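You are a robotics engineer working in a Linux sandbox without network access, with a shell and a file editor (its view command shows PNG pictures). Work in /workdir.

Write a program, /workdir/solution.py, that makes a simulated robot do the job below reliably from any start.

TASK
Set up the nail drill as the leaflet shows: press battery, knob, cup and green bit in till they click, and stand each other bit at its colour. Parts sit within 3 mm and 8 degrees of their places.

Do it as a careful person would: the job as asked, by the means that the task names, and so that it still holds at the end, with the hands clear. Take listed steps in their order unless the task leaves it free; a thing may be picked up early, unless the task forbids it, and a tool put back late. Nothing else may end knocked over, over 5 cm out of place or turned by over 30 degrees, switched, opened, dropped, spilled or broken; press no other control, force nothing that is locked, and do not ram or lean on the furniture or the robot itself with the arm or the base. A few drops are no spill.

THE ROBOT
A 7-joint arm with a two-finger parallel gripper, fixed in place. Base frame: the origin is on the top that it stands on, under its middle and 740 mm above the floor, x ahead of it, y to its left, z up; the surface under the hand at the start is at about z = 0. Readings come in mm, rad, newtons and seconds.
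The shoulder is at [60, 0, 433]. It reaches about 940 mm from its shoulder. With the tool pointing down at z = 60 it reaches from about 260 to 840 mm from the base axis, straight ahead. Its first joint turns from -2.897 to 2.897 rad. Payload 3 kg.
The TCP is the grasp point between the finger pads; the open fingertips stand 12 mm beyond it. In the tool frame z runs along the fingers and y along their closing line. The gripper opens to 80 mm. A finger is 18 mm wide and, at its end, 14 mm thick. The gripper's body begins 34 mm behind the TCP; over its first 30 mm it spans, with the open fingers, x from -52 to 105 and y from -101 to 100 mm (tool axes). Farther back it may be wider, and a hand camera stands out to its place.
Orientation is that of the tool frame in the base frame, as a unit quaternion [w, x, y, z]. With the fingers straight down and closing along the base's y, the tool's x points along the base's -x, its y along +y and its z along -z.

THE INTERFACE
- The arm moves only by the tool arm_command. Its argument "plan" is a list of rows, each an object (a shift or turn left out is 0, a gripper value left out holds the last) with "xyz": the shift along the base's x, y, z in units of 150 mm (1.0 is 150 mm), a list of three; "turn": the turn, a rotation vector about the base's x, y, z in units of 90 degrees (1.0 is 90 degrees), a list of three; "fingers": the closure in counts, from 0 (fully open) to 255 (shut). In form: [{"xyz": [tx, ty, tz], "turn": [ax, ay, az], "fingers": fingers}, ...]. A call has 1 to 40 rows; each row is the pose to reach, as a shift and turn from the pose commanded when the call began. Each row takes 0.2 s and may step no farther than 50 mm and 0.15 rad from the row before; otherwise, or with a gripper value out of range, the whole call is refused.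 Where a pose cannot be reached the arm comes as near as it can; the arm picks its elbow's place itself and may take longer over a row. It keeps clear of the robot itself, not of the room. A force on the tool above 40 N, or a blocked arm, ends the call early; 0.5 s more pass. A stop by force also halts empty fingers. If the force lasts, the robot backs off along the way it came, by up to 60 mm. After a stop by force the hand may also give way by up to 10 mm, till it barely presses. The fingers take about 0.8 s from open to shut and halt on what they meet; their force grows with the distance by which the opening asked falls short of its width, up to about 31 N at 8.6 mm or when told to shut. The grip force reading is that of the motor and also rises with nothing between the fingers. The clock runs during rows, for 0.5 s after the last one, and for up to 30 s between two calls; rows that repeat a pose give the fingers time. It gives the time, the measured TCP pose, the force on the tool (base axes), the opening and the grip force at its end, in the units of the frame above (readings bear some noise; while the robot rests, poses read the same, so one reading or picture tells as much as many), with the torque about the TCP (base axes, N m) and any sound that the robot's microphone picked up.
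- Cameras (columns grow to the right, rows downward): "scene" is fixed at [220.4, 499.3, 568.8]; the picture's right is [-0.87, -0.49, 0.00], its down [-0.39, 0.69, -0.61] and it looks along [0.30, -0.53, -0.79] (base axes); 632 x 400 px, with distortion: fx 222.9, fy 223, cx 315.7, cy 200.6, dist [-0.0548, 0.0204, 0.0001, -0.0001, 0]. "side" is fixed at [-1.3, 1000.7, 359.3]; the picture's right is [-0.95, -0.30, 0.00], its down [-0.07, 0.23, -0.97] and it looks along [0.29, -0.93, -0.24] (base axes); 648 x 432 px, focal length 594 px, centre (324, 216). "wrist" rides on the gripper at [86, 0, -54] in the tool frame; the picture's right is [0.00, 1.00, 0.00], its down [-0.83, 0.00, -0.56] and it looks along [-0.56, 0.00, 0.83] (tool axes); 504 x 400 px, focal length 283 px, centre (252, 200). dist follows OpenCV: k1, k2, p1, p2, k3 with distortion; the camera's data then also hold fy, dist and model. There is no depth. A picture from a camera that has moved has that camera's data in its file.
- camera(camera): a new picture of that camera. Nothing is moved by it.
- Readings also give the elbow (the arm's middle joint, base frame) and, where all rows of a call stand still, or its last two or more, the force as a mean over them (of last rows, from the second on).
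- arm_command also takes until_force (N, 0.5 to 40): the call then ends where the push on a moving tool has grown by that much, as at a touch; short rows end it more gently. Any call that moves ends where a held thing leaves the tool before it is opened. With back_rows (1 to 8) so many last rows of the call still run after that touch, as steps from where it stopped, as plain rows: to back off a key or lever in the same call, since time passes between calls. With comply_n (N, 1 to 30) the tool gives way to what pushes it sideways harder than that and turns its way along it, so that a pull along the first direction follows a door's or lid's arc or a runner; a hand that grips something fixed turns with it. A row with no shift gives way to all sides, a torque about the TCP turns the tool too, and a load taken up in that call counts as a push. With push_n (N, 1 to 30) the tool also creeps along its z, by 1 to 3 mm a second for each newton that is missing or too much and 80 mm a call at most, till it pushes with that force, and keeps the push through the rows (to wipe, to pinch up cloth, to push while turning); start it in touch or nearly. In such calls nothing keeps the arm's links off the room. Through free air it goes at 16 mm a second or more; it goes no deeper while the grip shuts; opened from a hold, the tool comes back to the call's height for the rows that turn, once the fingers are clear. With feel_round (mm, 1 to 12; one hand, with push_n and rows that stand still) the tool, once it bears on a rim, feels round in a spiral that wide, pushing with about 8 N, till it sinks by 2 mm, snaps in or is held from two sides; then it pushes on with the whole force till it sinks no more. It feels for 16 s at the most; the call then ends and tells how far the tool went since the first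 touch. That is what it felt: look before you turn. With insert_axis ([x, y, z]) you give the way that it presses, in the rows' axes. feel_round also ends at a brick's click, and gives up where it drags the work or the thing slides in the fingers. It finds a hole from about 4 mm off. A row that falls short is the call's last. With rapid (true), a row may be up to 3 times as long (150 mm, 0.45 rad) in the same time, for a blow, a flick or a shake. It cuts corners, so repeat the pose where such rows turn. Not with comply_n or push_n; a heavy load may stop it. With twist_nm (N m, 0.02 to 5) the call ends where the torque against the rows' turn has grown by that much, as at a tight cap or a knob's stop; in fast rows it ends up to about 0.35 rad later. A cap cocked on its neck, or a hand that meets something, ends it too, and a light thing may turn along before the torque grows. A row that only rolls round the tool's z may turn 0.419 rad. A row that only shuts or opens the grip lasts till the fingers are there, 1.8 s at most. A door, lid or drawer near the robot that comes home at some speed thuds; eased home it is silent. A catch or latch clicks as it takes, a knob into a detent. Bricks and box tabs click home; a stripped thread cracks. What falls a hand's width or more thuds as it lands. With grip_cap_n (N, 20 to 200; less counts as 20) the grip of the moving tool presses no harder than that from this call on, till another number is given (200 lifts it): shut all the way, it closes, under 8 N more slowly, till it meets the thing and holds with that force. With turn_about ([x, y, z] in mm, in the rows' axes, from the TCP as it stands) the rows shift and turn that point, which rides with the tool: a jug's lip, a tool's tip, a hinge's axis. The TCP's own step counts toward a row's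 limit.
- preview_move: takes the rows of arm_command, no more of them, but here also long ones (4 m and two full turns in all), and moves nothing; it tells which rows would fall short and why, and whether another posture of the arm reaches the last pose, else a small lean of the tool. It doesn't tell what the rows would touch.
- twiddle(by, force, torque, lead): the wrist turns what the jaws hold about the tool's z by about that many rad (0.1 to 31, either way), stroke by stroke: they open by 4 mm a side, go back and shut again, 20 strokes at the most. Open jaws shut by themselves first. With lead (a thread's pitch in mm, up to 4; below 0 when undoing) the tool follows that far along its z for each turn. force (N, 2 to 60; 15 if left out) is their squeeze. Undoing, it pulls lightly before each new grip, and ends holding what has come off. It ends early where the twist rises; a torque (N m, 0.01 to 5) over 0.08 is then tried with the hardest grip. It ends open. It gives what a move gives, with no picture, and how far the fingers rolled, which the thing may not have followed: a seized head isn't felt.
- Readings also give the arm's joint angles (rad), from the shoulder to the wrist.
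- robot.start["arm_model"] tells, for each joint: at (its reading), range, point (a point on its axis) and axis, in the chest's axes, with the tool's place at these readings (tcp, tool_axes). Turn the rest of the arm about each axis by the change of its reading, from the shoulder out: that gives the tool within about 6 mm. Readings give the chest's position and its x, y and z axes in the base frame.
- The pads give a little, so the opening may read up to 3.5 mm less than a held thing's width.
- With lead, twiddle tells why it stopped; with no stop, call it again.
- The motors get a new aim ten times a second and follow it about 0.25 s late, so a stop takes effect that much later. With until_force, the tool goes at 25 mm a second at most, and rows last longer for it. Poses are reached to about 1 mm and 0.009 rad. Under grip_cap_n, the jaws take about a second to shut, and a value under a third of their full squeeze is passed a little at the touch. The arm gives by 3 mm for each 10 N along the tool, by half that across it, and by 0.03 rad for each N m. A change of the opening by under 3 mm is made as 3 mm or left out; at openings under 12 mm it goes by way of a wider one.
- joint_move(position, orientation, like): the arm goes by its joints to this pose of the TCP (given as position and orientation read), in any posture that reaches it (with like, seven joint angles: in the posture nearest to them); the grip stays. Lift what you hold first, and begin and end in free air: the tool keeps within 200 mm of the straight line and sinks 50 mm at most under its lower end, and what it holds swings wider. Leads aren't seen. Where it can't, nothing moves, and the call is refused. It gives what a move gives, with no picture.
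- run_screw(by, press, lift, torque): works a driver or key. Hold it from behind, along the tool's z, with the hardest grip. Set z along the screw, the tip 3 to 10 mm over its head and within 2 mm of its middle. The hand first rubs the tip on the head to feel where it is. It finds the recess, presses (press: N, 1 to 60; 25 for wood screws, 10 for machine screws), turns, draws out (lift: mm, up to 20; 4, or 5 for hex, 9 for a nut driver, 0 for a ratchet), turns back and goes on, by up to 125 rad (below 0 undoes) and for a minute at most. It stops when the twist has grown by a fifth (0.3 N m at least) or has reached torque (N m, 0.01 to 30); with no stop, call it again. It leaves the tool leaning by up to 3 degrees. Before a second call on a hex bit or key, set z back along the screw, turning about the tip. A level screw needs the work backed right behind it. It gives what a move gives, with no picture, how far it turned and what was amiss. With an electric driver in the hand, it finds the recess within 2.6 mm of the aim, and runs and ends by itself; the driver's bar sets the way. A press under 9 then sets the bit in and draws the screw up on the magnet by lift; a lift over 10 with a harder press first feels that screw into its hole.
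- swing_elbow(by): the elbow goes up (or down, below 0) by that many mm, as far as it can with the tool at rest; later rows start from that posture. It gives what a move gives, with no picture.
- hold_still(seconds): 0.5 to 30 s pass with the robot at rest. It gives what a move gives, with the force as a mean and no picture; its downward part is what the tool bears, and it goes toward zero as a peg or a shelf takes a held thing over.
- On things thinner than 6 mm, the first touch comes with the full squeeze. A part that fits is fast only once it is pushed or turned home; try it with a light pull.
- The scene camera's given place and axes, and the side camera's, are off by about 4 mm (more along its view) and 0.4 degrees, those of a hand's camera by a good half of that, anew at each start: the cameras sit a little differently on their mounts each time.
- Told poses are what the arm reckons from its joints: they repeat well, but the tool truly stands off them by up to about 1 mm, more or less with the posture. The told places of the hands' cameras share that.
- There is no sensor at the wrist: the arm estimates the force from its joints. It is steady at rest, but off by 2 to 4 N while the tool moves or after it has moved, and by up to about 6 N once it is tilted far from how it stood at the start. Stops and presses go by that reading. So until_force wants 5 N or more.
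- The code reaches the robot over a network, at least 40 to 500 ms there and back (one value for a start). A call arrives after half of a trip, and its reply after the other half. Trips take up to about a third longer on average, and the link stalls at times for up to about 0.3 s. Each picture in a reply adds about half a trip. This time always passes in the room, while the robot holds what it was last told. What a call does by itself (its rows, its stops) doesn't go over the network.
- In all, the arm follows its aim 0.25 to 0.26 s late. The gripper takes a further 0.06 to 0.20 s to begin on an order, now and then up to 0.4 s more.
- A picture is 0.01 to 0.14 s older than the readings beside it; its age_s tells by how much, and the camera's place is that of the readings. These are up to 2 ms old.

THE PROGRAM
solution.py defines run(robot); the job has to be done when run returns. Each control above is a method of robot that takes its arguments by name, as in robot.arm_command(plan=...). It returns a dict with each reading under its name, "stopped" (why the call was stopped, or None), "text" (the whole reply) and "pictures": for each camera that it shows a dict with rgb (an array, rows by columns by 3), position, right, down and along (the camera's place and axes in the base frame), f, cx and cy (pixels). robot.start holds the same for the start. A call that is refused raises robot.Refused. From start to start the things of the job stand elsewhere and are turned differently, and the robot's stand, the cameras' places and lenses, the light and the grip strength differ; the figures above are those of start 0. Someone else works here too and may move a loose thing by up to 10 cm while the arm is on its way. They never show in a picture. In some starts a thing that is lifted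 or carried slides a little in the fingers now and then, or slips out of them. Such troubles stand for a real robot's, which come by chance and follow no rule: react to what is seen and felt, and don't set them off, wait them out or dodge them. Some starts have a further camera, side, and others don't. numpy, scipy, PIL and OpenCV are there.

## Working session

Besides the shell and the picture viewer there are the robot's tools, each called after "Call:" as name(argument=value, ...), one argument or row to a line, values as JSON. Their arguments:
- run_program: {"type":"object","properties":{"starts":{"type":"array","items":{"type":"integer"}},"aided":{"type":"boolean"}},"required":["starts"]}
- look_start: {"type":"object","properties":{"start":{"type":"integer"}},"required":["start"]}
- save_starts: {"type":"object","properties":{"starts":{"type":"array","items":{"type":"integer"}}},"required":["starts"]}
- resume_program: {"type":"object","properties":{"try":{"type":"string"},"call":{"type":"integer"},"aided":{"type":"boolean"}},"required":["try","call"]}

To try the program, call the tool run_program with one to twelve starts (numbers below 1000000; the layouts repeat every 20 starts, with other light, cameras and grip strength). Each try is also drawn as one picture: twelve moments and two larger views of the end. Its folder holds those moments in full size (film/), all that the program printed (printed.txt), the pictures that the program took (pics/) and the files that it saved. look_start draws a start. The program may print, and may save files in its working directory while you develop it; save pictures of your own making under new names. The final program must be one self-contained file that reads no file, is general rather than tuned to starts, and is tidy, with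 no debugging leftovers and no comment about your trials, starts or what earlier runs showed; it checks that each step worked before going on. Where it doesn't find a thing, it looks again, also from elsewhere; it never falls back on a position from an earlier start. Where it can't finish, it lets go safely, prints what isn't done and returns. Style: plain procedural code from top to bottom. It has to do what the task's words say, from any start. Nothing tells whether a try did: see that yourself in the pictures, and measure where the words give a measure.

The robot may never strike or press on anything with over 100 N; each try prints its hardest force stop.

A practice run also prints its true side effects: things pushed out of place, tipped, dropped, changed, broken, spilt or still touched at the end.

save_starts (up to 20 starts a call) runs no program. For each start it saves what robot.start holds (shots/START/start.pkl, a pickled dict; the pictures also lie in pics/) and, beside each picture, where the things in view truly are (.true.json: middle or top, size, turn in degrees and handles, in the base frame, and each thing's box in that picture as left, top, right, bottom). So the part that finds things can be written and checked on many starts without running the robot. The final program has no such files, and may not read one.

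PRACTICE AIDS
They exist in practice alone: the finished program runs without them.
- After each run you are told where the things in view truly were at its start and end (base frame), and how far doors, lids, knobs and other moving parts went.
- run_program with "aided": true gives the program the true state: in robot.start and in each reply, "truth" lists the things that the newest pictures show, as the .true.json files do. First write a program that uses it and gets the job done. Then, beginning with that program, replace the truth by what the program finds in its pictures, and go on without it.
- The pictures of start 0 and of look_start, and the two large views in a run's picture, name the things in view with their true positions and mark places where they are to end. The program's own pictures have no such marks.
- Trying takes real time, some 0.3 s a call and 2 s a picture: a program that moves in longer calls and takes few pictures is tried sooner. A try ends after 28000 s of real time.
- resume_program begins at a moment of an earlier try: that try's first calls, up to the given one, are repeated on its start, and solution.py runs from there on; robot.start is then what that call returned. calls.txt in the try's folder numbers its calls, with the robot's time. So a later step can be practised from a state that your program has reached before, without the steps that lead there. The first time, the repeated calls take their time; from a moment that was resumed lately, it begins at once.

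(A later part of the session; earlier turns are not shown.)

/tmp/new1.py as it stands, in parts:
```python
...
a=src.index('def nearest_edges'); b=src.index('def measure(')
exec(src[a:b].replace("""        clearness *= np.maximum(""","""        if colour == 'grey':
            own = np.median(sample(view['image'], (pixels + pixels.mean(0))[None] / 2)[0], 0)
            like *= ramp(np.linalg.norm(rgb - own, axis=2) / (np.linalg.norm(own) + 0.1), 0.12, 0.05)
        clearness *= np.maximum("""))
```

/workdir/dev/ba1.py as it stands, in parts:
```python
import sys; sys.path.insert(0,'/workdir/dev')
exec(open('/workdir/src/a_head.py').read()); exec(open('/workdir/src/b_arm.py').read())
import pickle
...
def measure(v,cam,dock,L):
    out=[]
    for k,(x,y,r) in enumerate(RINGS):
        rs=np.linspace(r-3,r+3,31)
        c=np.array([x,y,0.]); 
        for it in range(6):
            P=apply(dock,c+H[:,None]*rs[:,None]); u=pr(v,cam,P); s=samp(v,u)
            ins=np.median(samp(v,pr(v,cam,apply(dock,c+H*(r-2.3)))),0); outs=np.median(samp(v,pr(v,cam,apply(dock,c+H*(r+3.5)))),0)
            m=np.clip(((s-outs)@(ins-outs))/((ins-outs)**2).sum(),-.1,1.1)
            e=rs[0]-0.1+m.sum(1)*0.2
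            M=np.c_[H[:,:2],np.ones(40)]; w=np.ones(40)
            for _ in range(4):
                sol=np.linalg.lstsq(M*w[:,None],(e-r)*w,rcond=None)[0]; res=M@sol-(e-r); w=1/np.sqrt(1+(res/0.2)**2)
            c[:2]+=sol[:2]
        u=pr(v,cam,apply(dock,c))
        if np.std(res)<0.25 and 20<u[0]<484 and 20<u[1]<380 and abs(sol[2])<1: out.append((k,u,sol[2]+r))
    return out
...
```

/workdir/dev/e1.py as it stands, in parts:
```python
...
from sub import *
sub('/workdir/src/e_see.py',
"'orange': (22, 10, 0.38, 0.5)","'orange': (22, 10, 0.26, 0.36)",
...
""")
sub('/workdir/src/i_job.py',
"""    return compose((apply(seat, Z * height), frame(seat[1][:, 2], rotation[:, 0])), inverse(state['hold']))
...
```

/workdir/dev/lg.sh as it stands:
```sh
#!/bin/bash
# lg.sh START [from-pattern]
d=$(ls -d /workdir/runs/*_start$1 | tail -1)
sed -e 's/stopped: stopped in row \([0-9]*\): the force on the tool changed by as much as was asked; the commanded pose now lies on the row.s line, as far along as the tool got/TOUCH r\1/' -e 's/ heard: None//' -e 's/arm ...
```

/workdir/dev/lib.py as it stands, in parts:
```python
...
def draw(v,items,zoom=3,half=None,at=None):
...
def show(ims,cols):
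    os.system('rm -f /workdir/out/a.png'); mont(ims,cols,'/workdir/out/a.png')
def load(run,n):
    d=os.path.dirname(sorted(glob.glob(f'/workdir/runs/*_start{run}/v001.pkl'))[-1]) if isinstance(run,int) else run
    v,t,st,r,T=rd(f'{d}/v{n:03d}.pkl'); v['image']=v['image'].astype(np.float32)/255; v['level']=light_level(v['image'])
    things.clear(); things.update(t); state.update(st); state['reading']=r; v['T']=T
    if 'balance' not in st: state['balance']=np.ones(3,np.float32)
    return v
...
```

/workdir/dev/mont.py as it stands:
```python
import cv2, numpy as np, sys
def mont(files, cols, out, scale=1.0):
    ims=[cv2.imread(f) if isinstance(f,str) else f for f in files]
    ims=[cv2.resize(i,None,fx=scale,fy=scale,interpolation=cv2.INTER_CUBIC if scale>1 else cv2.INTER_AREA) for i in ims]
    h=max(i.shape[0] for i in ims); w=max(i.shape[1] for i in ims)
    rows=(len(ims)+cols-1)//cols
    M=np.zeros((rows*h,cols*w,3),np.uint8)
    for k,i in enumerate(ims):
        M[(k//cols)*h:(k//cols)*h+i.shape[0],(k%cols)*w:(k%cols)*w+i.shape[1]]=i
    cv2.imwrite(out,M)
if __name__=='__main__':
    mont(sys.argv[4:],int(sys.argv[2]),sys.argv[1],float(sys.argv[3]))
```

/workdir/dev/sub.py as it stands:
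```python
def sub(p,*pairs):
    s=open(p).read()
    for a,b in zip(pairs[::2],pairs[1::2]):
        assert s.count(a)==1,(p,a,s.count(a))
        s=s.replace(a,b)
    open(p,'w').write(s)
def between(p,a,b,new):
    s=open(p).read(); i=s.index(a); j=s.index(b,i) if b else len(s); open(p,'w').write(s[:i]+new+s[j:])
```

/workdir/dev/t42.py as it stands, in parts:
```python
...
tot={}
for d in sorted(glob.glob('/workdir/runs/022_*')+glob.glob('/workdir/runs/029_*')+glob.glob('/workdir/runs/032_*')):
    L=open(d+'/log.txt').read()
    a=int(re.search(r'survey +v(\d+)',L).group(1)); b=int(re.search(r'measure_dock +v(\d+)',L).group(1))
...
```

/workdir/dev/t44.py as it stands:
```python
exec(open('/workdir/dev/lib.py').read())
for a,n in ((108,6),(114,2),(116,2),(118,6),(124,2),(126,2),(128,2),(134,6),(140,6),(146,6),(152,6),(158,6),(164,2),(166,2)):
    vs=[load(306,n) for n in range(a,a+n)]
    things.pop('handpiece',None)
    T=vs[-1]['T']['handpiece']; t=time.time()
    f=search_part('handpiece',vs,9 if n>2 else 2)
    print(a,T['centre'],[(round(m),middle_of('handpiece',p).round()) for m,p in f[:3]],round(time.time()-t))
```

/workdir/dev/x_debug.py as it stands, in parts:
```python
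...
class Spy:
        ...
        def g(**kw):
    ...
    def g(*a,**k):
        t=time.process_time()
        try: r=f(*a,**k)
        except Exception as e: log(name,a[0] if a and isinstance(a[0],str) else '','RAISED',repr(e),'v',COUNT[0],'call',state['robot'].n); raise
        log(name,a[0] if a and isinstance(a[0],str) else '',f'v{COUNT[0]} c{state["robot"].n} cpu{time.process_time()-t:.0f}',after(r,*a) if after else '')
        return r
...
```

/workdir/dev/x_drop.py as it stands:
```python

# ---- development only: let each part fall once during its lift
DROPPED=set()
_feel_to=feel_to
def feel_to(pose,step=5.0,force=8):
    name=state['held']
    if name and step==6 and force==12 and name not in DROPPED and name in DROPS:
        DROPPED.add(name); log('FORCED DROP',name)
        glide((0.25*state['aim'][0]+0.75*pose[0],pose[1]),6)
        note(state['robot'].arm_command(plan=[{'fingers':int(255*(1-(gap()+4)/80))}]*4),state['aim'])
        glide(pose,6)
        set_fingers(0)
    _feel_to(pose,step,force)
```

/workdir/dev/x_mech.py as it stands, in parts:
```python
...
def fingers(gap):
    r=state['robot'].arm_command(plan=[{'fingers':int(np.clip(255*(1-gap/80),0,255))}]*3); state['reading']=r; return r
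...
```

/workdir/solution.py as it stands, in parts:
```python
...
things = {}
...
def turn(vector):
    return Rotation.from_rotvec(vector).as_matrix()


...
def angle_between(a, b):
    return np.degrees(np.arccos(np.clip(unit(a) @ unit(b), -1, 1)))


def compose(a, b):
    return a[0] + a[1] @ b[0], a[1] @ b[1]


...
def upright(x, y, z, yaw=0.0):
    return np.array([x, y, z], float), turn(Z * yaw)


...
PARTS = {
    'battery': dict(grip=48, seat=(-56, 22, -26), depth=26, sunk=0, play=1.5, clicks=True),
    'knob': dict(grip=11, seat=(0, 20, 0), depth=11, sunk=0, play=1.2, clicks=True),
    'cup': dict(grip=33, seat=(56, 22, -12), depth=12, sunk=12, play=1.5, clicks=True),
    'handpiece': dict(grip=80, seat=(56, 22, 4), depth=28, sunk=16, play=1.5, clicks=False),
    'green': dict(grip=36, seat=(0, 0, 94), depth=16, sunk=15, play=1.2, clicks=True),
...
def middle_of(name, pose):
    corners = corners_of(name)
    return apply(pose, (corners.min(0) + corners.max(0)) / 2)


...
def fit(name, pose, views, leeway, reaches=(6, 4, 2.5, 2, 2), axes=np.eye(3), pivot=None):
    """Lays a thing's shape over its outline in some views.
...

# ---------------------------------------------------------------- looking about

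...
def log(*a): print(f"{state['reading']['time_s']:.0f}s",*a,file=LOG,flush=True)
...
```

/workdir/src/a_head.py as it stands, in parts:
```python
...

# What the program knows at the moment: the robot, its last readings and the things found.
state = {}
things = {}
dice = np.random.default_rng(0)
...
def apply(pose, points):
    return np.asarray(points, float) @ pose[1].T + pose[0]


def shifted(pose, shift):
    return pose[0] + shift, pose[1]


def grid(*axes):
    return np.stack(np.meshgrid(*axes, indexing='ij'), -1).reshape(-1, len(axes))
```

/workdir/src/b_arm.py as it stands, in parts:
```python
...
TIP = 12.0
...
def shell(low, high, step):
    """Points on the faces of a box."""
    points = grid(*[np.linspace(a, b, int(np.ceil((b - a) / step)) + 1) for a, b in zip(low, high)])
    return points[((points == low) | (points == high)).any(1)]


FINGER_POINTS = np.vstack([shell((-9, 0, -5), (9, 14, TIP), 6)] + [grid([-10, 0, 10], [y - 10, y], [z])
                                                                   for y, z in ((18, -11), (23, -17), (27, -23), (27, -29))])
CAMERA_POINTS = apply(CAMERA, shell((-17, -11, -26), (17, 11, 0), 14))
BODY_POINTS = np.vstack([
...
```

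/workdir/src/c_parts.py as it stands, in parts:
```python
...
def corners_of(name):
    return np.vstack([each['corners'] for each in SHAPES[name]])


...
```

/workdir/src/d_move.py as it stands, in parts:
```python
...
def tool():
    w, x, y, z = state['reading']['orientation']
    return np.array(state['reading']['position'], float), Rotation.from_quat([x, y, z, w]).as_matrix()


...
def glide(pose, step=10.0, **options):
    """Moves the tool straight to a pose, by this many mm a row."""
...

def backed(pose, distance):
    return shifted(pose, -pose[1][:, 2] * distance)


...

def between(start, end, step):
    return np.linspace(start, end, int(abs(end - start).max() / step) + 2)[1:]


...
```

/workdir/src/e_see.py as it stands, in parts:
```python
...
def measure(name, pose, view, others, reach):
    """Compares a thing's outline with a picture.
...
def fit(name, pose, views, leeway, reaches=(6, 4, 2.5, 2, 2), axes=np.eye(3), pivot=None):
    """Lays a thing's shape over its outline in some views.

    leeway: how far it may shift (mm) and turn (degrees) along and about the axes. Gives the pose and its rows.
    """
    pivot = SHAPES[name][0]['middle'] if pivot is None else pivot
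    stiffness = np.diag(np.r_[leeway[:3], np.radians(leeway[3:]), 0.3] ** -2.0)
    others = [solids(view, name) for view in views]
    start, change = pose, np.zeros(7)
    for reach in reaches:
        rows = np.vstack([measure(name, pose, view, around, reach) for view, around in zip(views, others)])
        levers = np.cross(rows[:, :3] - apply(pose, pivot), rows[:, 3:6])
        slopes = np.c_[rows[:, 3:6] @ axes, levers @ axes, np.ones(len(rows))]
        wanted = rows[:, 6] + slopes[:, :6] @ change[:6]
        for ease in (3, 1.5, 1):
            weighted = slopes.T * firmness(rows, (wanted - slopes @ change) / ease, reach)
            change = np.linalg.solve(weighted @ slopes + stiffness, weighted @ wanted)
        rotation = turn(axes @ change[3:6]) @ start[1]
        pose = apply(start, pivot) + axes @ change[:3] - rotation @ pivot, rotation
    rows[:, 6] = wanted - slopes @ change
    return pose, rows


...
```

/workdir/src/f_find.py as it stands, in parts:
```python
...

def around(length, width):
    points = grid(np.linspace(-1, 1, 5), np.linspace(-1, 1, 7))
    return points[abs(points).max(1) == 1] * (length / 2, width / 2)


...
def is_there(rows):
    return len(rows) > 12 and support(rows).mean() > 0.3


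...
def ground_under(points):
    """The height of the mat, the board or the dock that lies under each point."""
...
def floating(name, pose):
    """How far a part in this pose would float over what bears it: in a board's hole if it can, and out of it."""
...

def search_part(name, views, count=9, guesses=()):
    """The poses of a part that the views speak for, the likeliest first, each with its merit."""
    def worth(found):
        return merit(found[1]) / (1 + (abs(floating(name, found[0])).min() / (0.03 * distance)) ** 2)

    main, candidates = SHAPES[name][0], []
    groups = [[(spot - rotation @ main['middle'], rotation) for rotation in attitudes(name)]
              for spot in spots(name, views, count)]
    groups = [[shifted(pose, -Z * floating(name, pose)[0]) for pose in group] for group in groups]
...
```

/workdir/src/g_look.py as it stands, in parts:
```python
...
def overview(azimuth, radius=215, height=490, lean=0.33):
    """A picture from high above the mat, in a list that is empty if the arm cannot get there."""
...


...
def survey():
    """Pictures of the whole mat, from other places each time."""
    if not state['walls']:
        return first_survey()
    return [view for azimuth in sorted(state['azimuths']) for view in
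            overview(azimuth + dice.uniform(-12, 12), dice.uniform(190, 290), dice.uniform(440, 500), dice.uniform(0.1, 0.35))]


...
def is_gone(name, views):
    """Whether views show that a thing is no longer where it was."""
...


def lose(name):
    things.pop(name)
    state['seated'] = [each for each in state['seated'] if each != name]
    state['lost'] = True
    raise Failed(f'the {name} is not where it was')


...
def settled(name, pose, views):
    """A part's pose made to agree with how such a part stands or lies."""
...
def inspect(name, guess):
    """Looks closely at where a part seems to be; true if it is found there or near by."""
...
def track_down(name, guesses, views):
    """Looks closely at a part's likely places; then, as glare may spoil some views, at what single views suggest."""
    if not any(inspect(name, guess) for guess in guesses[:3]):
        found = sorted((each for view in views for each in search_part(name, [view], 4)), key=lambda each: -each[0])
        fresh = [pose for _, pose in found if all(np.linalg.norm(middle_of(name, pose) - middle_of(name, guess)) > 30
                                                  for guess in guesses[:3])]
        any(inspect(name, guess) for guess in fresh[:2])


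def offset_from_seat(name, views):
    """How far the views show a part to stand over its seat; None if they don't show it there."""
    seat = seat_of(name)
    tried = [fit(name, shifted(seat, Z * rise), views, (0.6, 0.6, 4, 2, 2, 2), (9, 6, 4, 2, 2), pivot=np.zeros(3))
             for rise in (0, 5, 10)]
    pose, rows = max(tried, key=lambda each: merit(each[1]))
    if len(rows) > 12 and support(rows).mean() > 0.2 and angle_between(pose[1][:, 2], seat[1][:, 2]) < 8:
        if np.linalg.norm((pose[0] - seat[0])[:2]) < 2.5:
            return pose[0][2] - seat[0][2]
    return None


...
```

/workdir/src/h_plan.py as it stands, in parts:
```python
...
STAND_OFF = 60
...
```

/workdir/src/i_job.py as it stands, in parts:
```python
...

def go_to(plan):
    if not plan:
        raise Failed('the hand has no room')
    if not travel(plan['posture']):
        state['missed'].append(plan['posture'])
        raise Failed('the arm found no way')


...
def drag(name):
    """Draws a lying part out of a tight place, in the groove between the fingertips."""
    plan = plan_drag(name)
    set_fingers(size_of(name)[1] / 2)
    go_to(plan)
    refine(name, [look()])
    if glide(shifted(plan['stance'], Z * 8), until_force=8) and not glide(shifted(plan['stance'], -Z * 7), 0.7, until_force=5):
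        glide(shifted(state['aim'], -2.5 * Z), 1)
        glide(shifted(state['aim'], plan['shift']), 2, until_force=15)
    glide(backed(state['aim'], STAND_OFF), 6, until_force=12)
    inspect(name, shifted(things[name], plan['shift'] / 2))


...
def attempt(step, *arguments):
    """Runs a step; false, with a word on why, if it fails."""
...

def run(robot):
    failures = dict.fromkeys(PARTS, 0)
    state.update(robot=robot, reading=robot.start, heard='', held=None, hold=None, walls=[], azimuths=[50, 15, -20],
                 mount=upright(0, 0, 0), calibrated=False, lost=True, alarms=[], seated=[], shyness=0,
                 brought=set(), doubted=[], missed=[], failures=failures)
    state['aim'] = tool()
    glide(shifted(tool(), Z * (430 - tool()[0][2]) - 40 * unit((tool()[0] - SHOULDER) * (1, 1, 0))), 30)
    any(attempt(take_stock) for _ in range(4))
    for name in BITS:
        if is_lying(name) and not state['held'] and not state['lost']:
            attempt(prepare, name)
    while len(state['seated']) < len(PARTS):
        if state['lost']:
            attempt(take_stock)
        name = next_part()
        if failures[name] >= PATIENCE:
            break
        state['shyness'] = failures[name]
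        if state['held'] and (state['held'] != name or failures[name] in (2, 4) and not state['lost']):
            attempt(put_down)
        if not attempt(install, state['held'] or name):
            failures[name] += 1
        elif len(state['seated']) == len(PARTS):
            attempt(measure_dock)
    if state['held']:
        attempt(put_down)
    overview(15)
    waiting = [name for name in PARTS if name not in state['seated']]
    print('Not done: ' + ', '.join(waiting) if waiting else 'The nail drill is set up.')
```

```bash
cd /workdir; cp src/f_find.py out/f_prev.py; cat > dev/e3.py <<'E'
import sys; sys.path.insert(0,'/workdir/dev')
from sub import *
between('/workdir/src/f_find.py',"        for slide in (-0.5, 0.5):","        if is_there(best[1])",
"""        for slide in (-0.5, 0.5):
            pose = compose(best[0], upright(0, 0, slide * main['radius']))
            best = max(best, fit(name, pose, near, (5, 5, 5, 15, 15, 15), (coarse, 6, 4, 2, 2)), key=worth)
        upended = compose(best[0], (2 * main['middle'], turn(X * np.pi)))
        best = max(best, fit(name, upended, near, (2, 2, 2, 3, 3, 3), (3, 2, 2)), key=worth)
""")
E
python dev/e3.py; python dev/t44.py; cat > dev/t46.py <<'E'
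exec(open('/workdir/dev/lib.py').read())
import re
new=search_part
old=open('/workdir/solution.py').read(); exec(old[old.index('def search_part'):old.index('# ---------------------------------------------------------------- looking about')]); old=search_part
D=sorted(glob.glob('/workdir/runs/029_*')+glob.glob('/workdir/runs/032_*'))[int(sys.argv[1])::2]
tot=np.zeros(3)
for d in D:
    L=open(d+'/log.txt').read()
    for n,k in re.findall(r'inspect (\w+) v(\d+) \S+ \S+ \(True',L):
        k=int(k); vs=[load(d,k-1),load(d,k)]; things.pop(n,None); T=vs[-1]['T'].get(n)
        if not T: continue
        res=[]
        for f in (old,new):
            r=f(n,vs,2)
            res.append((round(r[0][0]),round(np.linalg.norm(middle_of(n,r[0][1])-T['centre']),1),round(angle_between(r[0][1][1][:,2],Z)-T['tilt'])) if r else (0,99,0))
        bad=[x[1]>4 or abs(x[2])>12 for x in res]; tot+=(1,*bad)
        if any(bad): print(d[-12:],n,k,res,T['tilt'],flush=True)
print(tot)
E
(timeout 560 python dev/t46.py 0 > out/r0.txt 2>&1 &) ; timeout 520 python dev/t46.py 1 > out/r1.txt 2>&1; sleep 5; cat out/r0.txt out/r1.txt
```

```text
108 [351.0, 351.0, 30.0] [(76, array([353., 353.,  25.])), (8, array([355., 343.,  22.]))] 5
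114 [351.0, 351.0, 30.0] [(100, array([351., 350.,  27.]))] 1
116 [351.0, 351.0, 30.0] [(116, array([351., 350.,  27.]))] 1
118 [351.0, 351.0, 30.0] [(61, array([354., 354.,  23.])), (11, array([350., 329.,  60.]))] 3
124 [351.0, 351.0, 30.0] [(99, array([351., 351.,  27.])), (18, array([324., 346.,  67.]))] 2
126 [351.0, 351.0, 30.0] [(113, array([352., 351.,  29.]))] 1
128 [351.0, 351.0, 30.0] [(138, array([351., 351.,  28.]))] 3
134 [292.0, 208.0, 10.0] [(48, array([293., 210.,   2.]))] 2
140 [292.0, 208.0, 10.0] [(24, array([295., 206.,  23.])), (21, array([288., 209.,  19.])), (14, array([295., 206.,  23.]))] 11
146 [292.0, 208.0, 10.0] [(7, array([310., 206.,   3.]))] 12
152 [292.0, 208.0, 10.0] [(74, array([293., 208.,   7.])), (13, array([336., 187.,  21.])), (10, array([308., 197.,  32.]))] 14
158 [292.0, 208.0, 10.0] [(69, array([293., 209.,   3.]))] 2
164 [292.0, 208.0, 10.0] [(87, array([292., 207.,   8.]))] 1
166 [292.0, 208.0, 10.0] [(43, array([292., 208.,   6.]))] 2
032_start306 green 22 [(28, np.float64(4.4), 2), (28, np.float64(4.3), 1)] 0
032_start306 knob 60 [(31, np.float64(5.5), 1), (35, np.float64(4.8), 1)] 0
032_start306 cup 96 [(48, np.float64(4.4), -2), (48, np.float64(4.4), -2)] 91
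032_start306 handpiece 129 [(52, np.float64(6.6), 0), (138, np.float64(1.9), 0)] 90
[78.  4.  3.]
032_start310 handpiece 99 [(0, 99, 0), (0, 99, 0)] 16
[101.   1.   1.]
```

```bash
cd /workdir; dev/lg.sh 302 | grep -v "plan_pick.*False\|REFUSED" | grep -B8 -A8 "40 N" | cut -c1-200; grep "40 N" runs/032_start302/log.txt; grep -l "40 N" runs/02[2-9]*/log.txt runs/03*/log.txt
```

```text
186s inspect blue v25 c84 cpu4 (True, 'err [0.4 -0.6 -0. ] tilt 0:0')
196s inspect yellow v27 c90 (True, 'err [0.5 -1.1 -0.4] tilt 2:3')
210s inspect black v29 c97 cpu6 (True, 'err [0.9 -0.8 -0.3] tilt 83:82')
210s take_stock v29 c97 cpu96 
210s plan_pick black v29 c97 cpu17 cost 8.4 slant -97 skew -0 at [273.5 20.9 15.1] open 27 q [-0.7 0.5 0.4 2.8 -1.3 0.3 0.9] goal [539.8 -247.8 2. ]
257s refine black v30 c104 [307.5 25.2 1.5] err [0.9 -0.7 -0.5] tilt 82:82
259s refine black v31 c106 [307.9 23.9 1. ] err [1.1 -1.1 -1.1] tilt 83:82
261s refine black v32 c108 [307.7 24. 1.3] err [1. -1. -0.9] tilt 83:82
263s call 110 stopped: stopped in row 6: the force on the tool passed its limit at 40 N (the readings are from after the stop); the commanded pose is now the measured one F [0.5, -2.2, 2.3] 
269s FORCED DROP black
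274s pick black RAISED Failed('the black slipped out of the fingers') v 32 call 117
274s prepare black RAISED Failed('the black slipped out of the fingers') v 32 call 117
290s survey v37 c129 [50, 15, -20, -55, 85]
309s inspect black v39 c138 cpu5 (True, 'err [-0.1 -0.9 -0.3] tilt 83:82')
309s take_stock v39 c138 cpu9 
309s plan_pick battery v39 c138 cost 0.5 slant -0 skew -0 at [206.1 466.1 71.4] open 35 q [1.3 0.4 -0. 2.4 0. 0.3 -0.6] goal [347.7 144.1 14. ]
309s prepare battery v39 c138 
263s    arm_command call 110 stopped: stopped in row 6: the force on the tool passed its limit at 40 N (the readings are from after the stop); the commanded pose is now the measured one heard: None F [0.5, -2.2, 2.3] at [273.8, 21.1, 14.1] gap 27.5
runs/022_start275/log.txt
runs/032_start302/log.txt
runs/032_start310/log.txt
```

```bash
cd /workdir; cat > dev/e4.py <<'E'
import sys; sys.path.insert(0,'/workdir/dev')
from sub import *
sub('/workdir/src/i_job.py',
"""    any(attempt(take_stock) for _ in range(4))
""","""    for _ in range(4):
        if attempt(take_stock):
            break
""",
"    overview(15)\n","    attempt(overview, 15)\n",
"""    if glide(shifted(plan['stance'], Z * 8), until_force=8) and not glide(shifted(plan['stance'], -Z * 7), 0.7, until_force=5):
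""","""    arrived = glide(shifted(plan['stance'], Z * 8), until_force=8)
    if arrived and not glide(shifted(plan['stance'], -Z * 7), 0.7, until_force=5):
""",
"""def run(robot):
""","""def run(robot):
    \"\"\"Finds all things, then puts the parts in one by one, each with a few attempts.\"\"\"
""")
between('/workdir/src/g_look.py',"    if not any(inspect(name, guess) for guess in guesses[:3]):","\n\ndef offset_from_seat",
"""    for guess in guesses[:3]:
        if inspect(name, guess):
            return
    found = sorted((each for view in views for each in search_part(name, [view], 4)), key=lambda each: -each[0])
    fresh = [pose for _, pose in found
             if all(np.linalg.norm(middle_of(name, pose) - middle_of(name, guess)) > 30 for guess in guesses[:3])]
    for guess in fresh[:2]:
        if inspect(name, guess):
            return
""")
sub('/workdir/src/g_look.py',
"""    return [view for azimuth in sorted(state['azimuths']) for view in
            overview(azimuth + dice.uniform(-12, 12), dice.uniform(190, 290), dice.uniform(440, 500), dice.uniform(0.1, 0.35))]
""","""    views = []
    for azimuth in sorted(state['azimuths']):
        views += overview(*dice.uniform((azimuth - 12, 190, 440, 0.1), (azimuth + 12, 290, 500, 0.35)))
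    return views
""")
E
python dev/e4.py; awk 'length>120{print FILENAME":"FNR": "$0}' src/*.py; python -m pyflakes --version 2>&1 | head -1
```

```text
src/b_arm.py:45:                                                                    for y, z in ((18, -11), (23, -17), (27, -23), (27, -29))])
src/f_find.py:15: BOARD_MARKS = 20, [('wood', 20, around(152, 222), 1), ('wood', 20, around(80, 110), 0.5), ('mat', 0, around(200, 270), 1)]
src/h_plan.py:207:         offsets = [shift * share - 2 * Z for share in (0, 0.3, 0.6, 1)] + [-rotations[:, :, 2] * back for back in (20, 60)]
python3.13: No module named pyflakes
```

```bash
cd /workdir; cat > dev/e5.py <<'E'
import sys; sys.path.insert(0,'/workdir/dev')
from sub import *
between('/workdir/src/b_arm.py',"FINGER_POINTS = ","CAMERA_POINTS =",
"""FINGER_POINTS = np.vstack([shell((-9, 0, -5), (9, 14, TIP), 6)] + [
    grid([-10, 0, 10], [y - 10, y], [z]) for y, z in ((18, -11), (23, -17), (27, -23), (27, -29))])
""")
sub('/workdir/src/f_find.py',
"BOARD_MARKS = 20, [('wood', 20, around(152, 222), 1), ('wood', 20, around(80, 110), 0.5), ('mat', 0, around(200, 270), 1)]",
"BOARD_MARKS = 20, [('wood', 20, around(152, 222), 1), ('wood', 20, around(80, 110), 0.5),\n                   ('mat', 0, around(200, 270), 1)]",
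"def around(length, width):\n",'def around(length, width):\n    """Points on the outline of a rectangle."""\n')
sub('/workdir/src/h_plan.py',
"        offsets = [shift * share - 2 * Z for share in (0, 0.3, 0.6, 1)] + [-rotations[:, :, 2] * back for back in (20, 60)]\n",
"        offsets = [shift * share - 2 * Z for share in (0, 0.3, 0.6, 1)]\n        offsets += [-rotations[:, :, 2] * back for back in (20, STAND_OFF)]\n")
sub('/workdir/src/e_see.py',
"measure(name, pose, view, around, reach) for view, around in zip(views, others)","measure(name, pose, view, rest, reach) for view, rest in zip(views, others)")
sub('/workdir/src/g_look.py',"def lose(name):\n",'def lose(name):\n    """Forgets where a thing is, so that it will be looked for again."""\n')
sub('/workdir/src/d_move.py',"def backed(pose, distance):\n",'def backed(pose, distance):\n    """A pose of the tool drawn back along its fingers."""\n',
"def between(start, end, step):\n",'def between(start, end, step):\n    """Postures on the straight way from one to another, no more than a step apart."""\n')
sub('/workdir/src/i_job.py',"def go_to(plan):\n",'def go_to(plan):\n    """Takes the arm to the posture that a plan begins with."""\n')
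sub('/workdir/src/a_head.py',"# What the program knows at the moment: the robot, its last readings and the things found.\n",
"# What the program knows at the moment: its state (see run) and the poses of the things that it has found.\n")
between('/workdir/src/i_job.py',"    failures = dict.fromkeys(PARTS, 0)\n","    state['aim'] = tool()",
"""    failures = dict.fromkeys(PARTS, 0)
    state.update(
        robot=robot, reading=robot.start, heard='',
        held=None, hold=None,                       # the part in the fingers and its pose in the tool's frame
        mount=upright(0, 0, 0), calibrated=False,   # how the camera sits off its told place
        walls=[], azimuths=[50, 15, -20],           # the bounds of the room and the directions to look in
        lost=True, alarms=[],                       # whether things have to be looked for, and which were missed
        seated=[], brought=set(), doubted=[],       # parts that are in, that were at their seat, that may be in
        missed=[], failures=failures, shyness=0)    # what did not work, and how much to vary the next attempt
""")
E
python dev/e5.py; awk 'length>120{print FILENAME":"FNR": "$0}' src/*.py
cat > dev/unused.py <<'E'
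import ast,collections
s=open('/workdir/solution.py').read(); t=ast.parse(s)
c=collections.Counter(n.id for n in ast.walk(t) if isinstance(n,ast.Name) and isinstance(n.ctx,ast.Load))
for n in t.body:
    if isinstance(n,ast.FunctionDef) and not c[n.name]: print('unused',n.name)
    if isinstance(n,ast.Assign):
        for x in ast.walk(n.targets[0]):
            if isinstance(x,ast.Name) and not c[x.id]: print('unused',x.id)
import builtins
defined={n.id for n in ast.walk(t) if isinstance(n,ast.Name) and not isinstance(n.ctx,ast.Load)}|{n.name for n in ast.walk(t) if isinstance(n,(ast.FunctionDef,ast.ClassDef))}|{a.arg for a in ast.walk(t) if isinstance(a,ast.arg)}|set(dir(builtins))
print([k for k in c if k not in defined])
E
dev/build.sh final; python dev/unused.py; dev/build.sh; cat dev/x_drop.py >> solution.py; echo "DROPS=set(PARTS)" >> solution.py
```

```text
1715 solution.py
unused run
['np', 'ConvexHull', 'cv2', 'Rotation', 'trouble']
1794 solution.py
```

Call:
run_program(
  starts=[326,333,337,339],
  aided=true,
)

```text
start 326: the program ran to its end; ended at 2010 s after 1187 calls; force stops 1, the hardest at 40 N; side effects: none; picture: runs/033_start326/film.png
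truly, at the start (base frame, mm): nail drill dock middle [312.0, 123.0, 26.0], turned 156.0 degrees; drill handpiece middle [312.0, 319.0, 59.0], turned 92.0 degrees; polishing bit middle [312.0, -173.0, 28.0], turned 100.0 degrees; polishing bit middle [179.0, -114.0, 29.0], turned 100.0 degrees; polishing bit middle [336.0, -87.0, 29.0], turned 100.0 degrees; polishing bit middle [258.0, -101.0, 27.0], turned 100.0 degrees; drill battery pack middle [189.0, 384.0, 49.0], turned -68.0 degrees; speed knob middle [218.0, 310.0, 29.0], turned 92.0 degrees; handpiece cup middle [411.0, 422.0, 15.0], turned -75.0 degrees; polishing bit middle [228.0, -187.0, 30.0], turned 100.0 degrees; nail drill leaflet middle [545.0, 114.0, 133.0], turned -84.0 degrees
truly, at the end (base frame, mm): nail drill dock middle [311.0, 123.0, 26.0], turned 156.0 degrees; drill handpiece middle [251.0, 126.0, 99.0], turned 105.0 degrees; polishing bit middle [370.0, 137.0, 45.0], turned 16.0 degrees; polishing bit middle [341.0, 149.0, 46.0], turned 46.0 degrees; polishing bit middle [311.0, 162.0, 46.0], turned -15.0 degrees; polishing bit middle [282.0, 176.0, 44.0], turned -75.0 degrees; drill battery pack middle [353.0, 80.0, 44.0], turned 155.0 degrees; speed knob middle [303.0, 105.0, 49.0], turned 150.0 degrees; handpiece cup middle [251.0, 126.0, 50.0], turned 5.0 degrees; polishing bit middle [251.0, 126.0, 163.0], turned -16.0 degrees; nail drill leaflet middle [548.0, 115.0, 133.0], turned -84.0 degrees
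Trouble: the battery slipped out of the fingers.
Trouble: the knob slipped out of the fingers.
Trouble: the cup slipped out of the fingers.
Trouble: the handpiece slipped out of the fingers.
Trouble: the dock is not where it was.
Trouble: the green slipped out of the fingers.
Trouble: the black slipped out of the fingers.
Trouble: the red slipped out of the fingers.
Trouble: the blue slipped out of the fingers.
Trouble: the yellow slipped out of the fingers.
Trouble: the hand has no room.
Trouble: the hand has no room.
Trouble: the hand has no room.
The nail drill is set up.
cpu 526 pictures 266

start 333: the program ran to its end; ended at 1885 s after 1092 calls; force stops 1, the hardest at 40 N; side effects: none; picture: runs/033_start333/film.png
truly, at the start (base frame, mm): nail drill dock middle [302.0, 126.0, 26.0], turned -113.0 degrees; drill handpiece middle [308.0, 312.0, 59.0], turned 84.0 degrees; polishing bit middle [312.0, -179.0, 28.0], turned 88.0 degrees; polishing bit middle [194.0, -94.0, 29.0], turned 88.0 degrees; polishing bit middle [353.0, -99.0, 29.0], turned 88.0 degrees; polishing bit middle [257.0, -18.0, 5.0], turned 69.0 degrees; drill battery pack middle [196.0, 394.0, 49.0], turned -76.0 degrees; speed knob middle [213.0, 316.0, 29.0], turned 84.0 degrees; handpiece cup middle [423.0, 375.0, 15.0], turned -83.0 degrees; polishing bit middle [226.0, -175.0, 30.0], turned 88.0 degrees; nail drill parts board middle [252.0, 353.0, 10.0], turned -96.0 degrees; nail drill leaflet middle [531.0, 13.0, 133.0], turned -92.0 degrees
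truly, at the end (base frame, mm): nail drill dock middle [302.0, 125.0, 26.0], turned -113.0 degrees; drill handpiece middle [300.0, 65.0, 99.0], turned -92.0 degrees; polishing bit middle [288.0, 184.0, 45.0], turned 29.0 degrees; polishing bit middle [275.0, 154.0, 46.0], turned -75.0 degrees; polishing bit middle [262.0, 125.0, 46.0], turned -135.0 degrees; polishing bit middle [250.0, 95.0, 44.0], turned -59.0 degrees; drill battery pack middle [344.0, 168.0, 43.0], turned 67.0 degrees; speed knob middle [320.0, 117.0, 49.0], turned 150.0 degrees; handpiece cup middle [300.0, 65.0, 50.0], turned -64.0 degrees; polishing bit middle [300.0, 65.0, 163.0], turned 15.0 degrees; nail drill leaflet middle [531.0, 13.0, 133.0], turned -92.0 degrees
Trouble: the black slipped out of the fingers.
Trouble: the battery slipped out of the fingers.
Trouble: the knob slipped out of the fingers.
Trouble: the cup slipped out of the fingers.
Trouble: the handpiece slipped out of the fingers.
Trouble: the green slipped out of the fingers.
Trouble: the black is not where it was.
Trouble: the red slipped out of the fingers.
Trouble: the blue slipped out of the fingers.
Trouble: the yellow slipped out of the fingers.
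The nail drill is set up.
cpu 499 pictures 244

start 337: the program ran to its end; ended at 1917 s after 1176 calls; force stops 0; side effects: none; picture: runs/033_start337/film.png
truly, at the start (base frame, mm): nail drill dock middle [353.0, 196.0, 26.0], turned -76.0 degrees; drill handpiece middle [318.0, 383.0, 59.0], turned 97.0 degrees; polishing bit middle [320.0, -123.0, 28.0], turned 90.0 degrees; polishing bit middle [173.0, 23.0, 7.0], turned 78.0 degrees; polishing bit middle [359.0, -42.0, 29.0], turned 90.0 degrees; polishing bit middle [299.0, 36.0, 5.0], turned -69.0 degrees; drill battery pack middle [190.0, 438.0, 49.0], turned -63.0 degrees; speed knob middle [224.0, 366.0, 29.0], turned 97.0 degrees; handpiece cup middle [304.0, 457.0, 30.0], turned 97.0 degrees; polishing bit middle [235.0, -122.0, 30.0], turned 90.0 degrees; nail drill leaflet middle [559.0, 118.0, 133.0], turned -86.0 degrees; nail drill parts board middle [254.0, 410.0, 10.0], turned -83.0 degrees
truly, at the end (base frame, mm): nail drill dock middle [353.0, 197.0, 26.0], turned -76.0 degrees; drill handpiece middle [388.0, 148.0, 99.0], turned 171.0 degrees; polishing bit middle [308.0, 235.0, 45.0], turned -47.0 degrees; polishing bit middle [315.0, 204.0, 46.0], turned -75.0 degrees; polishing bit middle [355.0, -42.0, 36.0], turned 84.0 degrees; polishing bit middle [330.0, 142.0, 44.0], turned 30.0 degrees; drill battery pack middle [362.0, 257.0, 44.0], turned 103.0 degrees; speed knob middle [373.0, 202.0, 49.0], turned 46.0 degrees; handpiece cup middle [388.0, 148.0, 50.0], turned 64.0 degrees; polishing bit middle [388.0, 148.0, 163.0], turned -165.0 degrees; nail drill leaflet middle [559.0, 118.0, 133.0], turned -86.0 degrees; nail drill parts board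 middle [280.0, -82.0, 10.0], turned -90.0 degrees
Trouble: the blue slipped out of the fingers.
Trouble: the battery slipped out of the fingers.
Trouble: the knob slipped out of the fingers.
Trouble: the cup slipped out of the fingers.
Trouble: the handpiece slipped out of the fingers.
Trouble: the green slipped out of the fingers.
Trouble: the black slipped out of the fingers.
Trouble: the red slipped out of the fingers.
Trouble: the yellow slipped out of the fingers.
Trouble: the red or its place was not found.
Trouble: the red or its place was not found.
Trouble: the red or its place was not found.
Trouble: the red or its place was not found.
Trouble: the red or its place was not found.
Trouble: the red or its place was not found.
Not done: red
cpu 537 pictures 276

start 339: the program ran to its end; ended at 1290 s after 716 calls; force stops 0; side effects: none; picture: runs/033_start339/film.png
truly, at the start (base frame, mm): nail drill dock middle [260.0, -196.0, 26.0], turned -35.0 degrees; drill handpiece middle [438.0, -35.0, 59.0], turned 62.0 degrees; polishing bit middle [54.0, -382.0, 28.0], turned 48.0 degrees; polishing bit middle [54.0, -209.0, 21.0], turned 168.0 degrees; polishing bit middle [137.0, -348.0, 29.0], turned 48.0 degrees; polishing bit middle [79.0, -295.0, 27.0], turned 48.0 degrees; drill battery pack middle [365.0, 83.0, 49.0], turned -98.0 degrees; speed knob middle [352.0, 5.0, 29.0], turned 62.0 degrees; handpiece cup middle [469.0, 33.0, 30.0], turned 62.0 degrees; polishing bit middle [-8.0, -324.0, 30.0], turned 48.0 degrees; nail drill parts board middle [401.0, 24.0, 10.0], turned -118.0 degrees; nail drill leaflet middle [435.0, -380.0, 133.0], turned -136.0 degrees
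truly, at the end (base frame, mm): nail drill dock middle [260.0, -196.0, 26.0], turned -35.0 degrees; drill handpiece middle [422.0, -28.0, 63.0], turned 59.0 degrees; polishing bit middle [54.0, -382.0, 28.0], turned 48.0 degrees; polishing bit middle [54.0, -209.0, 21.0], turned 168.0 degrees; polishing bit middle [137.0, -348.0, 29.0], turned 48.0 degrees; polishing bit middle [79.0, -295.0, 27.0], turned 48.0 degrees; drill battery pack middle [227.0, -146.0, 44.0], turned -35.0 degrees; speed knob middle [271.0, -179.0, 49.0], turned 121.0 degrees; handpiece cup middle [318.0, -210.0, 51.0], turned -169.0 degrees; polishing bit middle [-8.0, -324.0, 30.0], turned 48.0 degrees; nail drill parts board middle [401.0, 24.0, 10.0], turned -118.0 degrees
Trouble: the battery slipped out of the fingers.
Trouble: the hand has no room to put the battery in.
Trouble: the battery slipped out of the fingers.
Trouble: the hand has no room.
Trouble: the hand has no room.
Trouble: the knob slipped out of the fingers.
Trouble: the cup slipped out of the fingers.
Trouble: the handpiece slipped out of the fingers.
Trouble: the handpiece or its place was not found.
Trouble: the handpiece or its place was not found.
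Trouble: the handpiece or its place was not found.
Trouble: the handpiece or its place was not found.
Trouble: the handpiece or its place was not found.
Trouble: the handpiece or its place was not found.
Not done: handpiece, green, black, red, blue, yellow
cpu 363 pictures 202
```

```bash
cd /workdir; dev/lg.sh 337 "FORCED DROP red" | grep -v "plan_pick.*False\|REFUSED" | grep "red\|survey" | cut -c1-150 | head -40; echo; dev/lg.sh 339 "FORCED DROP handpiece" | grep -v "plan_pick.*False\|REFUSED" | cut -c1-150 | head -24
```

```text
1361s FORCED DROP red
1367s pick red RAISED Failed('the red slipped out of the fingers') v 176 call 831
1379s survey v181 c842 [50, 15, -20, -55, 85]
1408s inspect red v185 c858 cpu7 (False, array([361.4, -40.8, 14. ]))
1428s inspect red v187 c867 cpu4 (False, array([373.1, 139.8, 79.6]))
1466s survey v195 c896 [50, 15, -20, -55, 85]
1493s inspect red v199 c910 cpu8 (False, array([361.8, -41.2, 14.2]))
1523s survey v206 c930 [50, 15, -20, -55, 85]
1551s inspect red v210 c946 cpu8 (False, array([361.5, -39.4, 14.1]))
1642s survey v225 c1018 [50, 15, -20, -55, 85]
1670s inspect red v229 c1034 cpu9 (False, array([361.1, -42.1, 13.6]))
1694s inspect red v231 c1045 cpu6 (False, array([372.7, 142.9, 80.7]))
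1708s survey v236 c1056 [50, 15, -20, -55, 85]
1733s inspect red v240 c1070 cpu9 (False, array([361.2, -40.9, 14.3]))
1750s survey v245 c1080 [50, 15, -20, -55, 85]
1784s inspect red v249 c1097 cpu10 (False, array([360.7, -39. , 14.2]))
1806s inspect red v253 c1110 cpu7 (False, array([362.2, -40.4, 14.1]))
1826s inspect red v257 c1122 cpu7 (False, array([361.8, -40.2, 13.8]))
1841s survey v262 c1132 [50, 15, -20, -55, 85]
1865s inspect red v266 c1146 cpu9 (False, array([362.5, -39.2, 13.8]))
1881s survey v271 c1157 [50, 15, -20, -55, 85]
1909s inspect red v275 c1173 cpu8 (False, array([361.6, -40.9, 14.3]))

806s FORCED DROP handpiece
812s pick handpiece RAISED Failed('the handpiece slipped out of the fingers') v 115 call 498
830s survey v121 c513 [50, 15, -20, -55, -90, -125]
851s inspect handpiece v125 c523 cpu6 (False, array([437.6, -33.3, 13.4]))
851s take_stock v125 c523 cpu17 
877s survey v131 c537 [50, 15, -20, -55, -90, -125]
910s inspect handpiece v135 c549 cpu9 (False, array([437.5, -33.6, 13.4]))
931s inspect handpiece v139 c559 cpu9 (False, array([438.4, -32.6, 11.4]))
944s inspect handpiece v141 c565 cpu6 (False, array([435.3, -41.6, 13.9]))
944s take_stock v141 c565 cpu42 
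970s survey v147 c578 [50, 15, -20, -55, -90, -125]
994s inspect handpiece v149 c584 cpu6 (False, array([433. , -49.7, 16. ]))
1025s inspect handpiece v153 c594 cpu10 (False, array([417.3, -65. , 33.6]))
1025s take_stock v153 c594 cpu38 
1046s survey v159 c607 [50, 15, -20, -55, -90, -125]
1065s inspect handpiece v163 c616 cpu10 (False, array([438. , -34.3, 15.4]))
1086s inspect handpiece v165 c622 cpu5 (False, array([411.1, -6.9, 70.7]))
1096s inspect handpiece v167 c627 cpu5 (False, array([417.2, -60.8, 47.7]))
1096s take_stock v167 c627 cpu31 
1116s survey v173 c640 [50, 15, -20, -55, -90, -125]
1126s inspect handpiece v175 c645 cpu5 (False, array([439.1, -34.1, 15.7]))
1126s take_stock v175 c645 cpu15 
1159s survey v181 c660 [50, 15, -20, -55, -90, -125]
1195s inspect handpiece v185 c675 cpu11 (False, array([438.2, -32.7, 14.5]))
```

```bash
cd /workdir; cat > dev/t47.py <<'E'
exec(open('/workdir/dev/lib.py').read())
ims=[]
for s,n,ks in ((337,'red',(182,184)),(339,'handpiece',(122,124))):
  for k in ks:
    vs=[load(s,k),load(s,k+1)]; g=things[n]; T=vs[-1]['T'][n]; print(T)
    print(' guess',g[0],angle_between(g[1][:,2],Z),floating(n,g))
    f=search_part(n,vs,2,[g])
    for m,p in f: print('  ',round(m),p[0],middle_of(n,p),angle_between(p[1][:,2],Z),floating(n,p))
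    p=f[0][1]; q=settled(n,p,vs); things[n]=q; print('  settled',q[0],angle_between(q[1][:,2],Z),[is_gone(n,[v]) for v in vs])
    for v in vs: ims.append(draw(v,[(n,p)],zoom=2,half=110))
show(ims,4)
E
python dev/t47.py
```

```text
{'name': 'polishing bit', 'centre': [355.0, -42.0, 36.0], 'size': [10.0, 10.0, 47.0], 'yaw': 86.0, 'tilt': 14, 'foot_top_z': [12.0, 60.0]}
 guess [361.42 -40.84  13.95] 14.500478469464593 [ 8.57 -6.43]Traceback (most recent call last):
  File "/workdir/dev/t47.py", line 9, in <module>
    p=f[0][1]; q=settled(n,p,vs); things[n]=q; print('  settled',q[0],angle_between(q[1][:,2],Z),[is_gone(n,[v]) for v in vs])
      ~^^^
IndexError: list index out of range
```

```bash
cd /workdir; cat > dev/e6.py <<'E'
import sys; sys.path.insert(0,'/workdir/dev')
from sub import *
between('/workdir/src/f_find.py',"def floating(","\n\ndef search_part",
'''def floating(name, pose):
    """How far a part in this pose would float over what bears it: in a board's hole if it can, and out of it.

    An upright part goes all the way into a hole, one that leans may stick at any depth.
    """
    corners = apply(pose, corners_of(name))
    ground = ground_under(corners)
    lowest = (corners[:, 2] - ground).argmin()
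    height, lean = corners[lowest, 2] - ground[lowest], angle_between(pose[1][:, 2], Z)
    sunk = PARTS[name]['sunk'] * (lean < 50 and 0 < ground[lowest] < 30)
    return np.array([height + (sunk if lean < 10 else np.clip(-height, 0, sunk)), height])
''')
E
python dev/e6.py; python dev/t47.py
```

```text
{'name': 'polishing bit', 'centre': [355.0, -42.0, 36.0], 'size': [10.0, 10.0, 47.0], 'yaw': 86.0, 'tilt': 14, 'foot_top_z': [12.0, 60.0]}
 guess [361.42 -40.84  13.95] 14.500478469464593 [ 0.   -6.43]
   65 [360.88 -41.55  13.1 ] [355.37 -41.93  35.94] 13.595663025248285 [ 0.   -7.26]
   64 [361.02 -41.62  13.13] [355.42 -41.96  35.96] 13.810972914371538 [ 0.   -7.23]
  settled [361.03 -41.63  13.14] 13.831127917256559 [np.False_, np.False_]
{'name': 'polishing bit', 'centre': [355.0, -42.0, 36.0], 'size': [10.0, 10.0, 47.0], 'yaw': 86.0, 'tilt': 14, 'foot_top_z': [12.0, 60.0]}
 guess [360.58 -38.55   7.89] 14.9336266615011 [  0.  -12.5]
   55 [360.95 -42.05  13.15] [355.39 -42.32  35.98] 13.700315233130597 [ 0.   -7.21]
   55 [360.98 -42.03  13.15] [355.4  -42.32  35.98] 13.761655317342342 [ 0.   -7.22]
  settled [360.97 -41.98  13.17] 13.737120069261406 [np.False_, np.False_]
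{'name': 'drill handpiece', 'centre': [422.0, -28.0, 63.0], 'size': [20.0, 20.0, 110.0], 'yaw': 59.0, 'tilt': 21, 'foot_top_z': [8.0, 119.0]}
 guess [437.65 -33.32  13.36] 19.904948238038163 [  0.   -10.08]
   99 [439.36 -34.98  12.48] [421.85 -27.68  63.94] 20.24044991810091 [  0. -11.]
   97 [439.31 -35.01  12.46] [421.84 -27.68  63.93] 20.214715728987468 [  0.   -11.02]
  settled [439.34 -34.96  12.48] 20.215880963070127 [np.False_, np.False_]
{'name': 'drill handpiece', 'centre': [422.0, -28.0, 63.0], 'size': [20.0, 20.0, 110.0], 'yaw': 59.0, 'tilt': 21, 'foot_top_z': [8.0, 119.0]}
 guess [434.59 -27.3    2.7 ] 15.886684810968267 [ -4.14 -20.14]
   101 [439.33 -35.15  11.92] [421.8  -27.72  63.36] 20.30866469741812 [  0.   -11.57]
  settled [439.33 -35.15  11.92] 20.311239941696364 [np.False_, np.False_]
```

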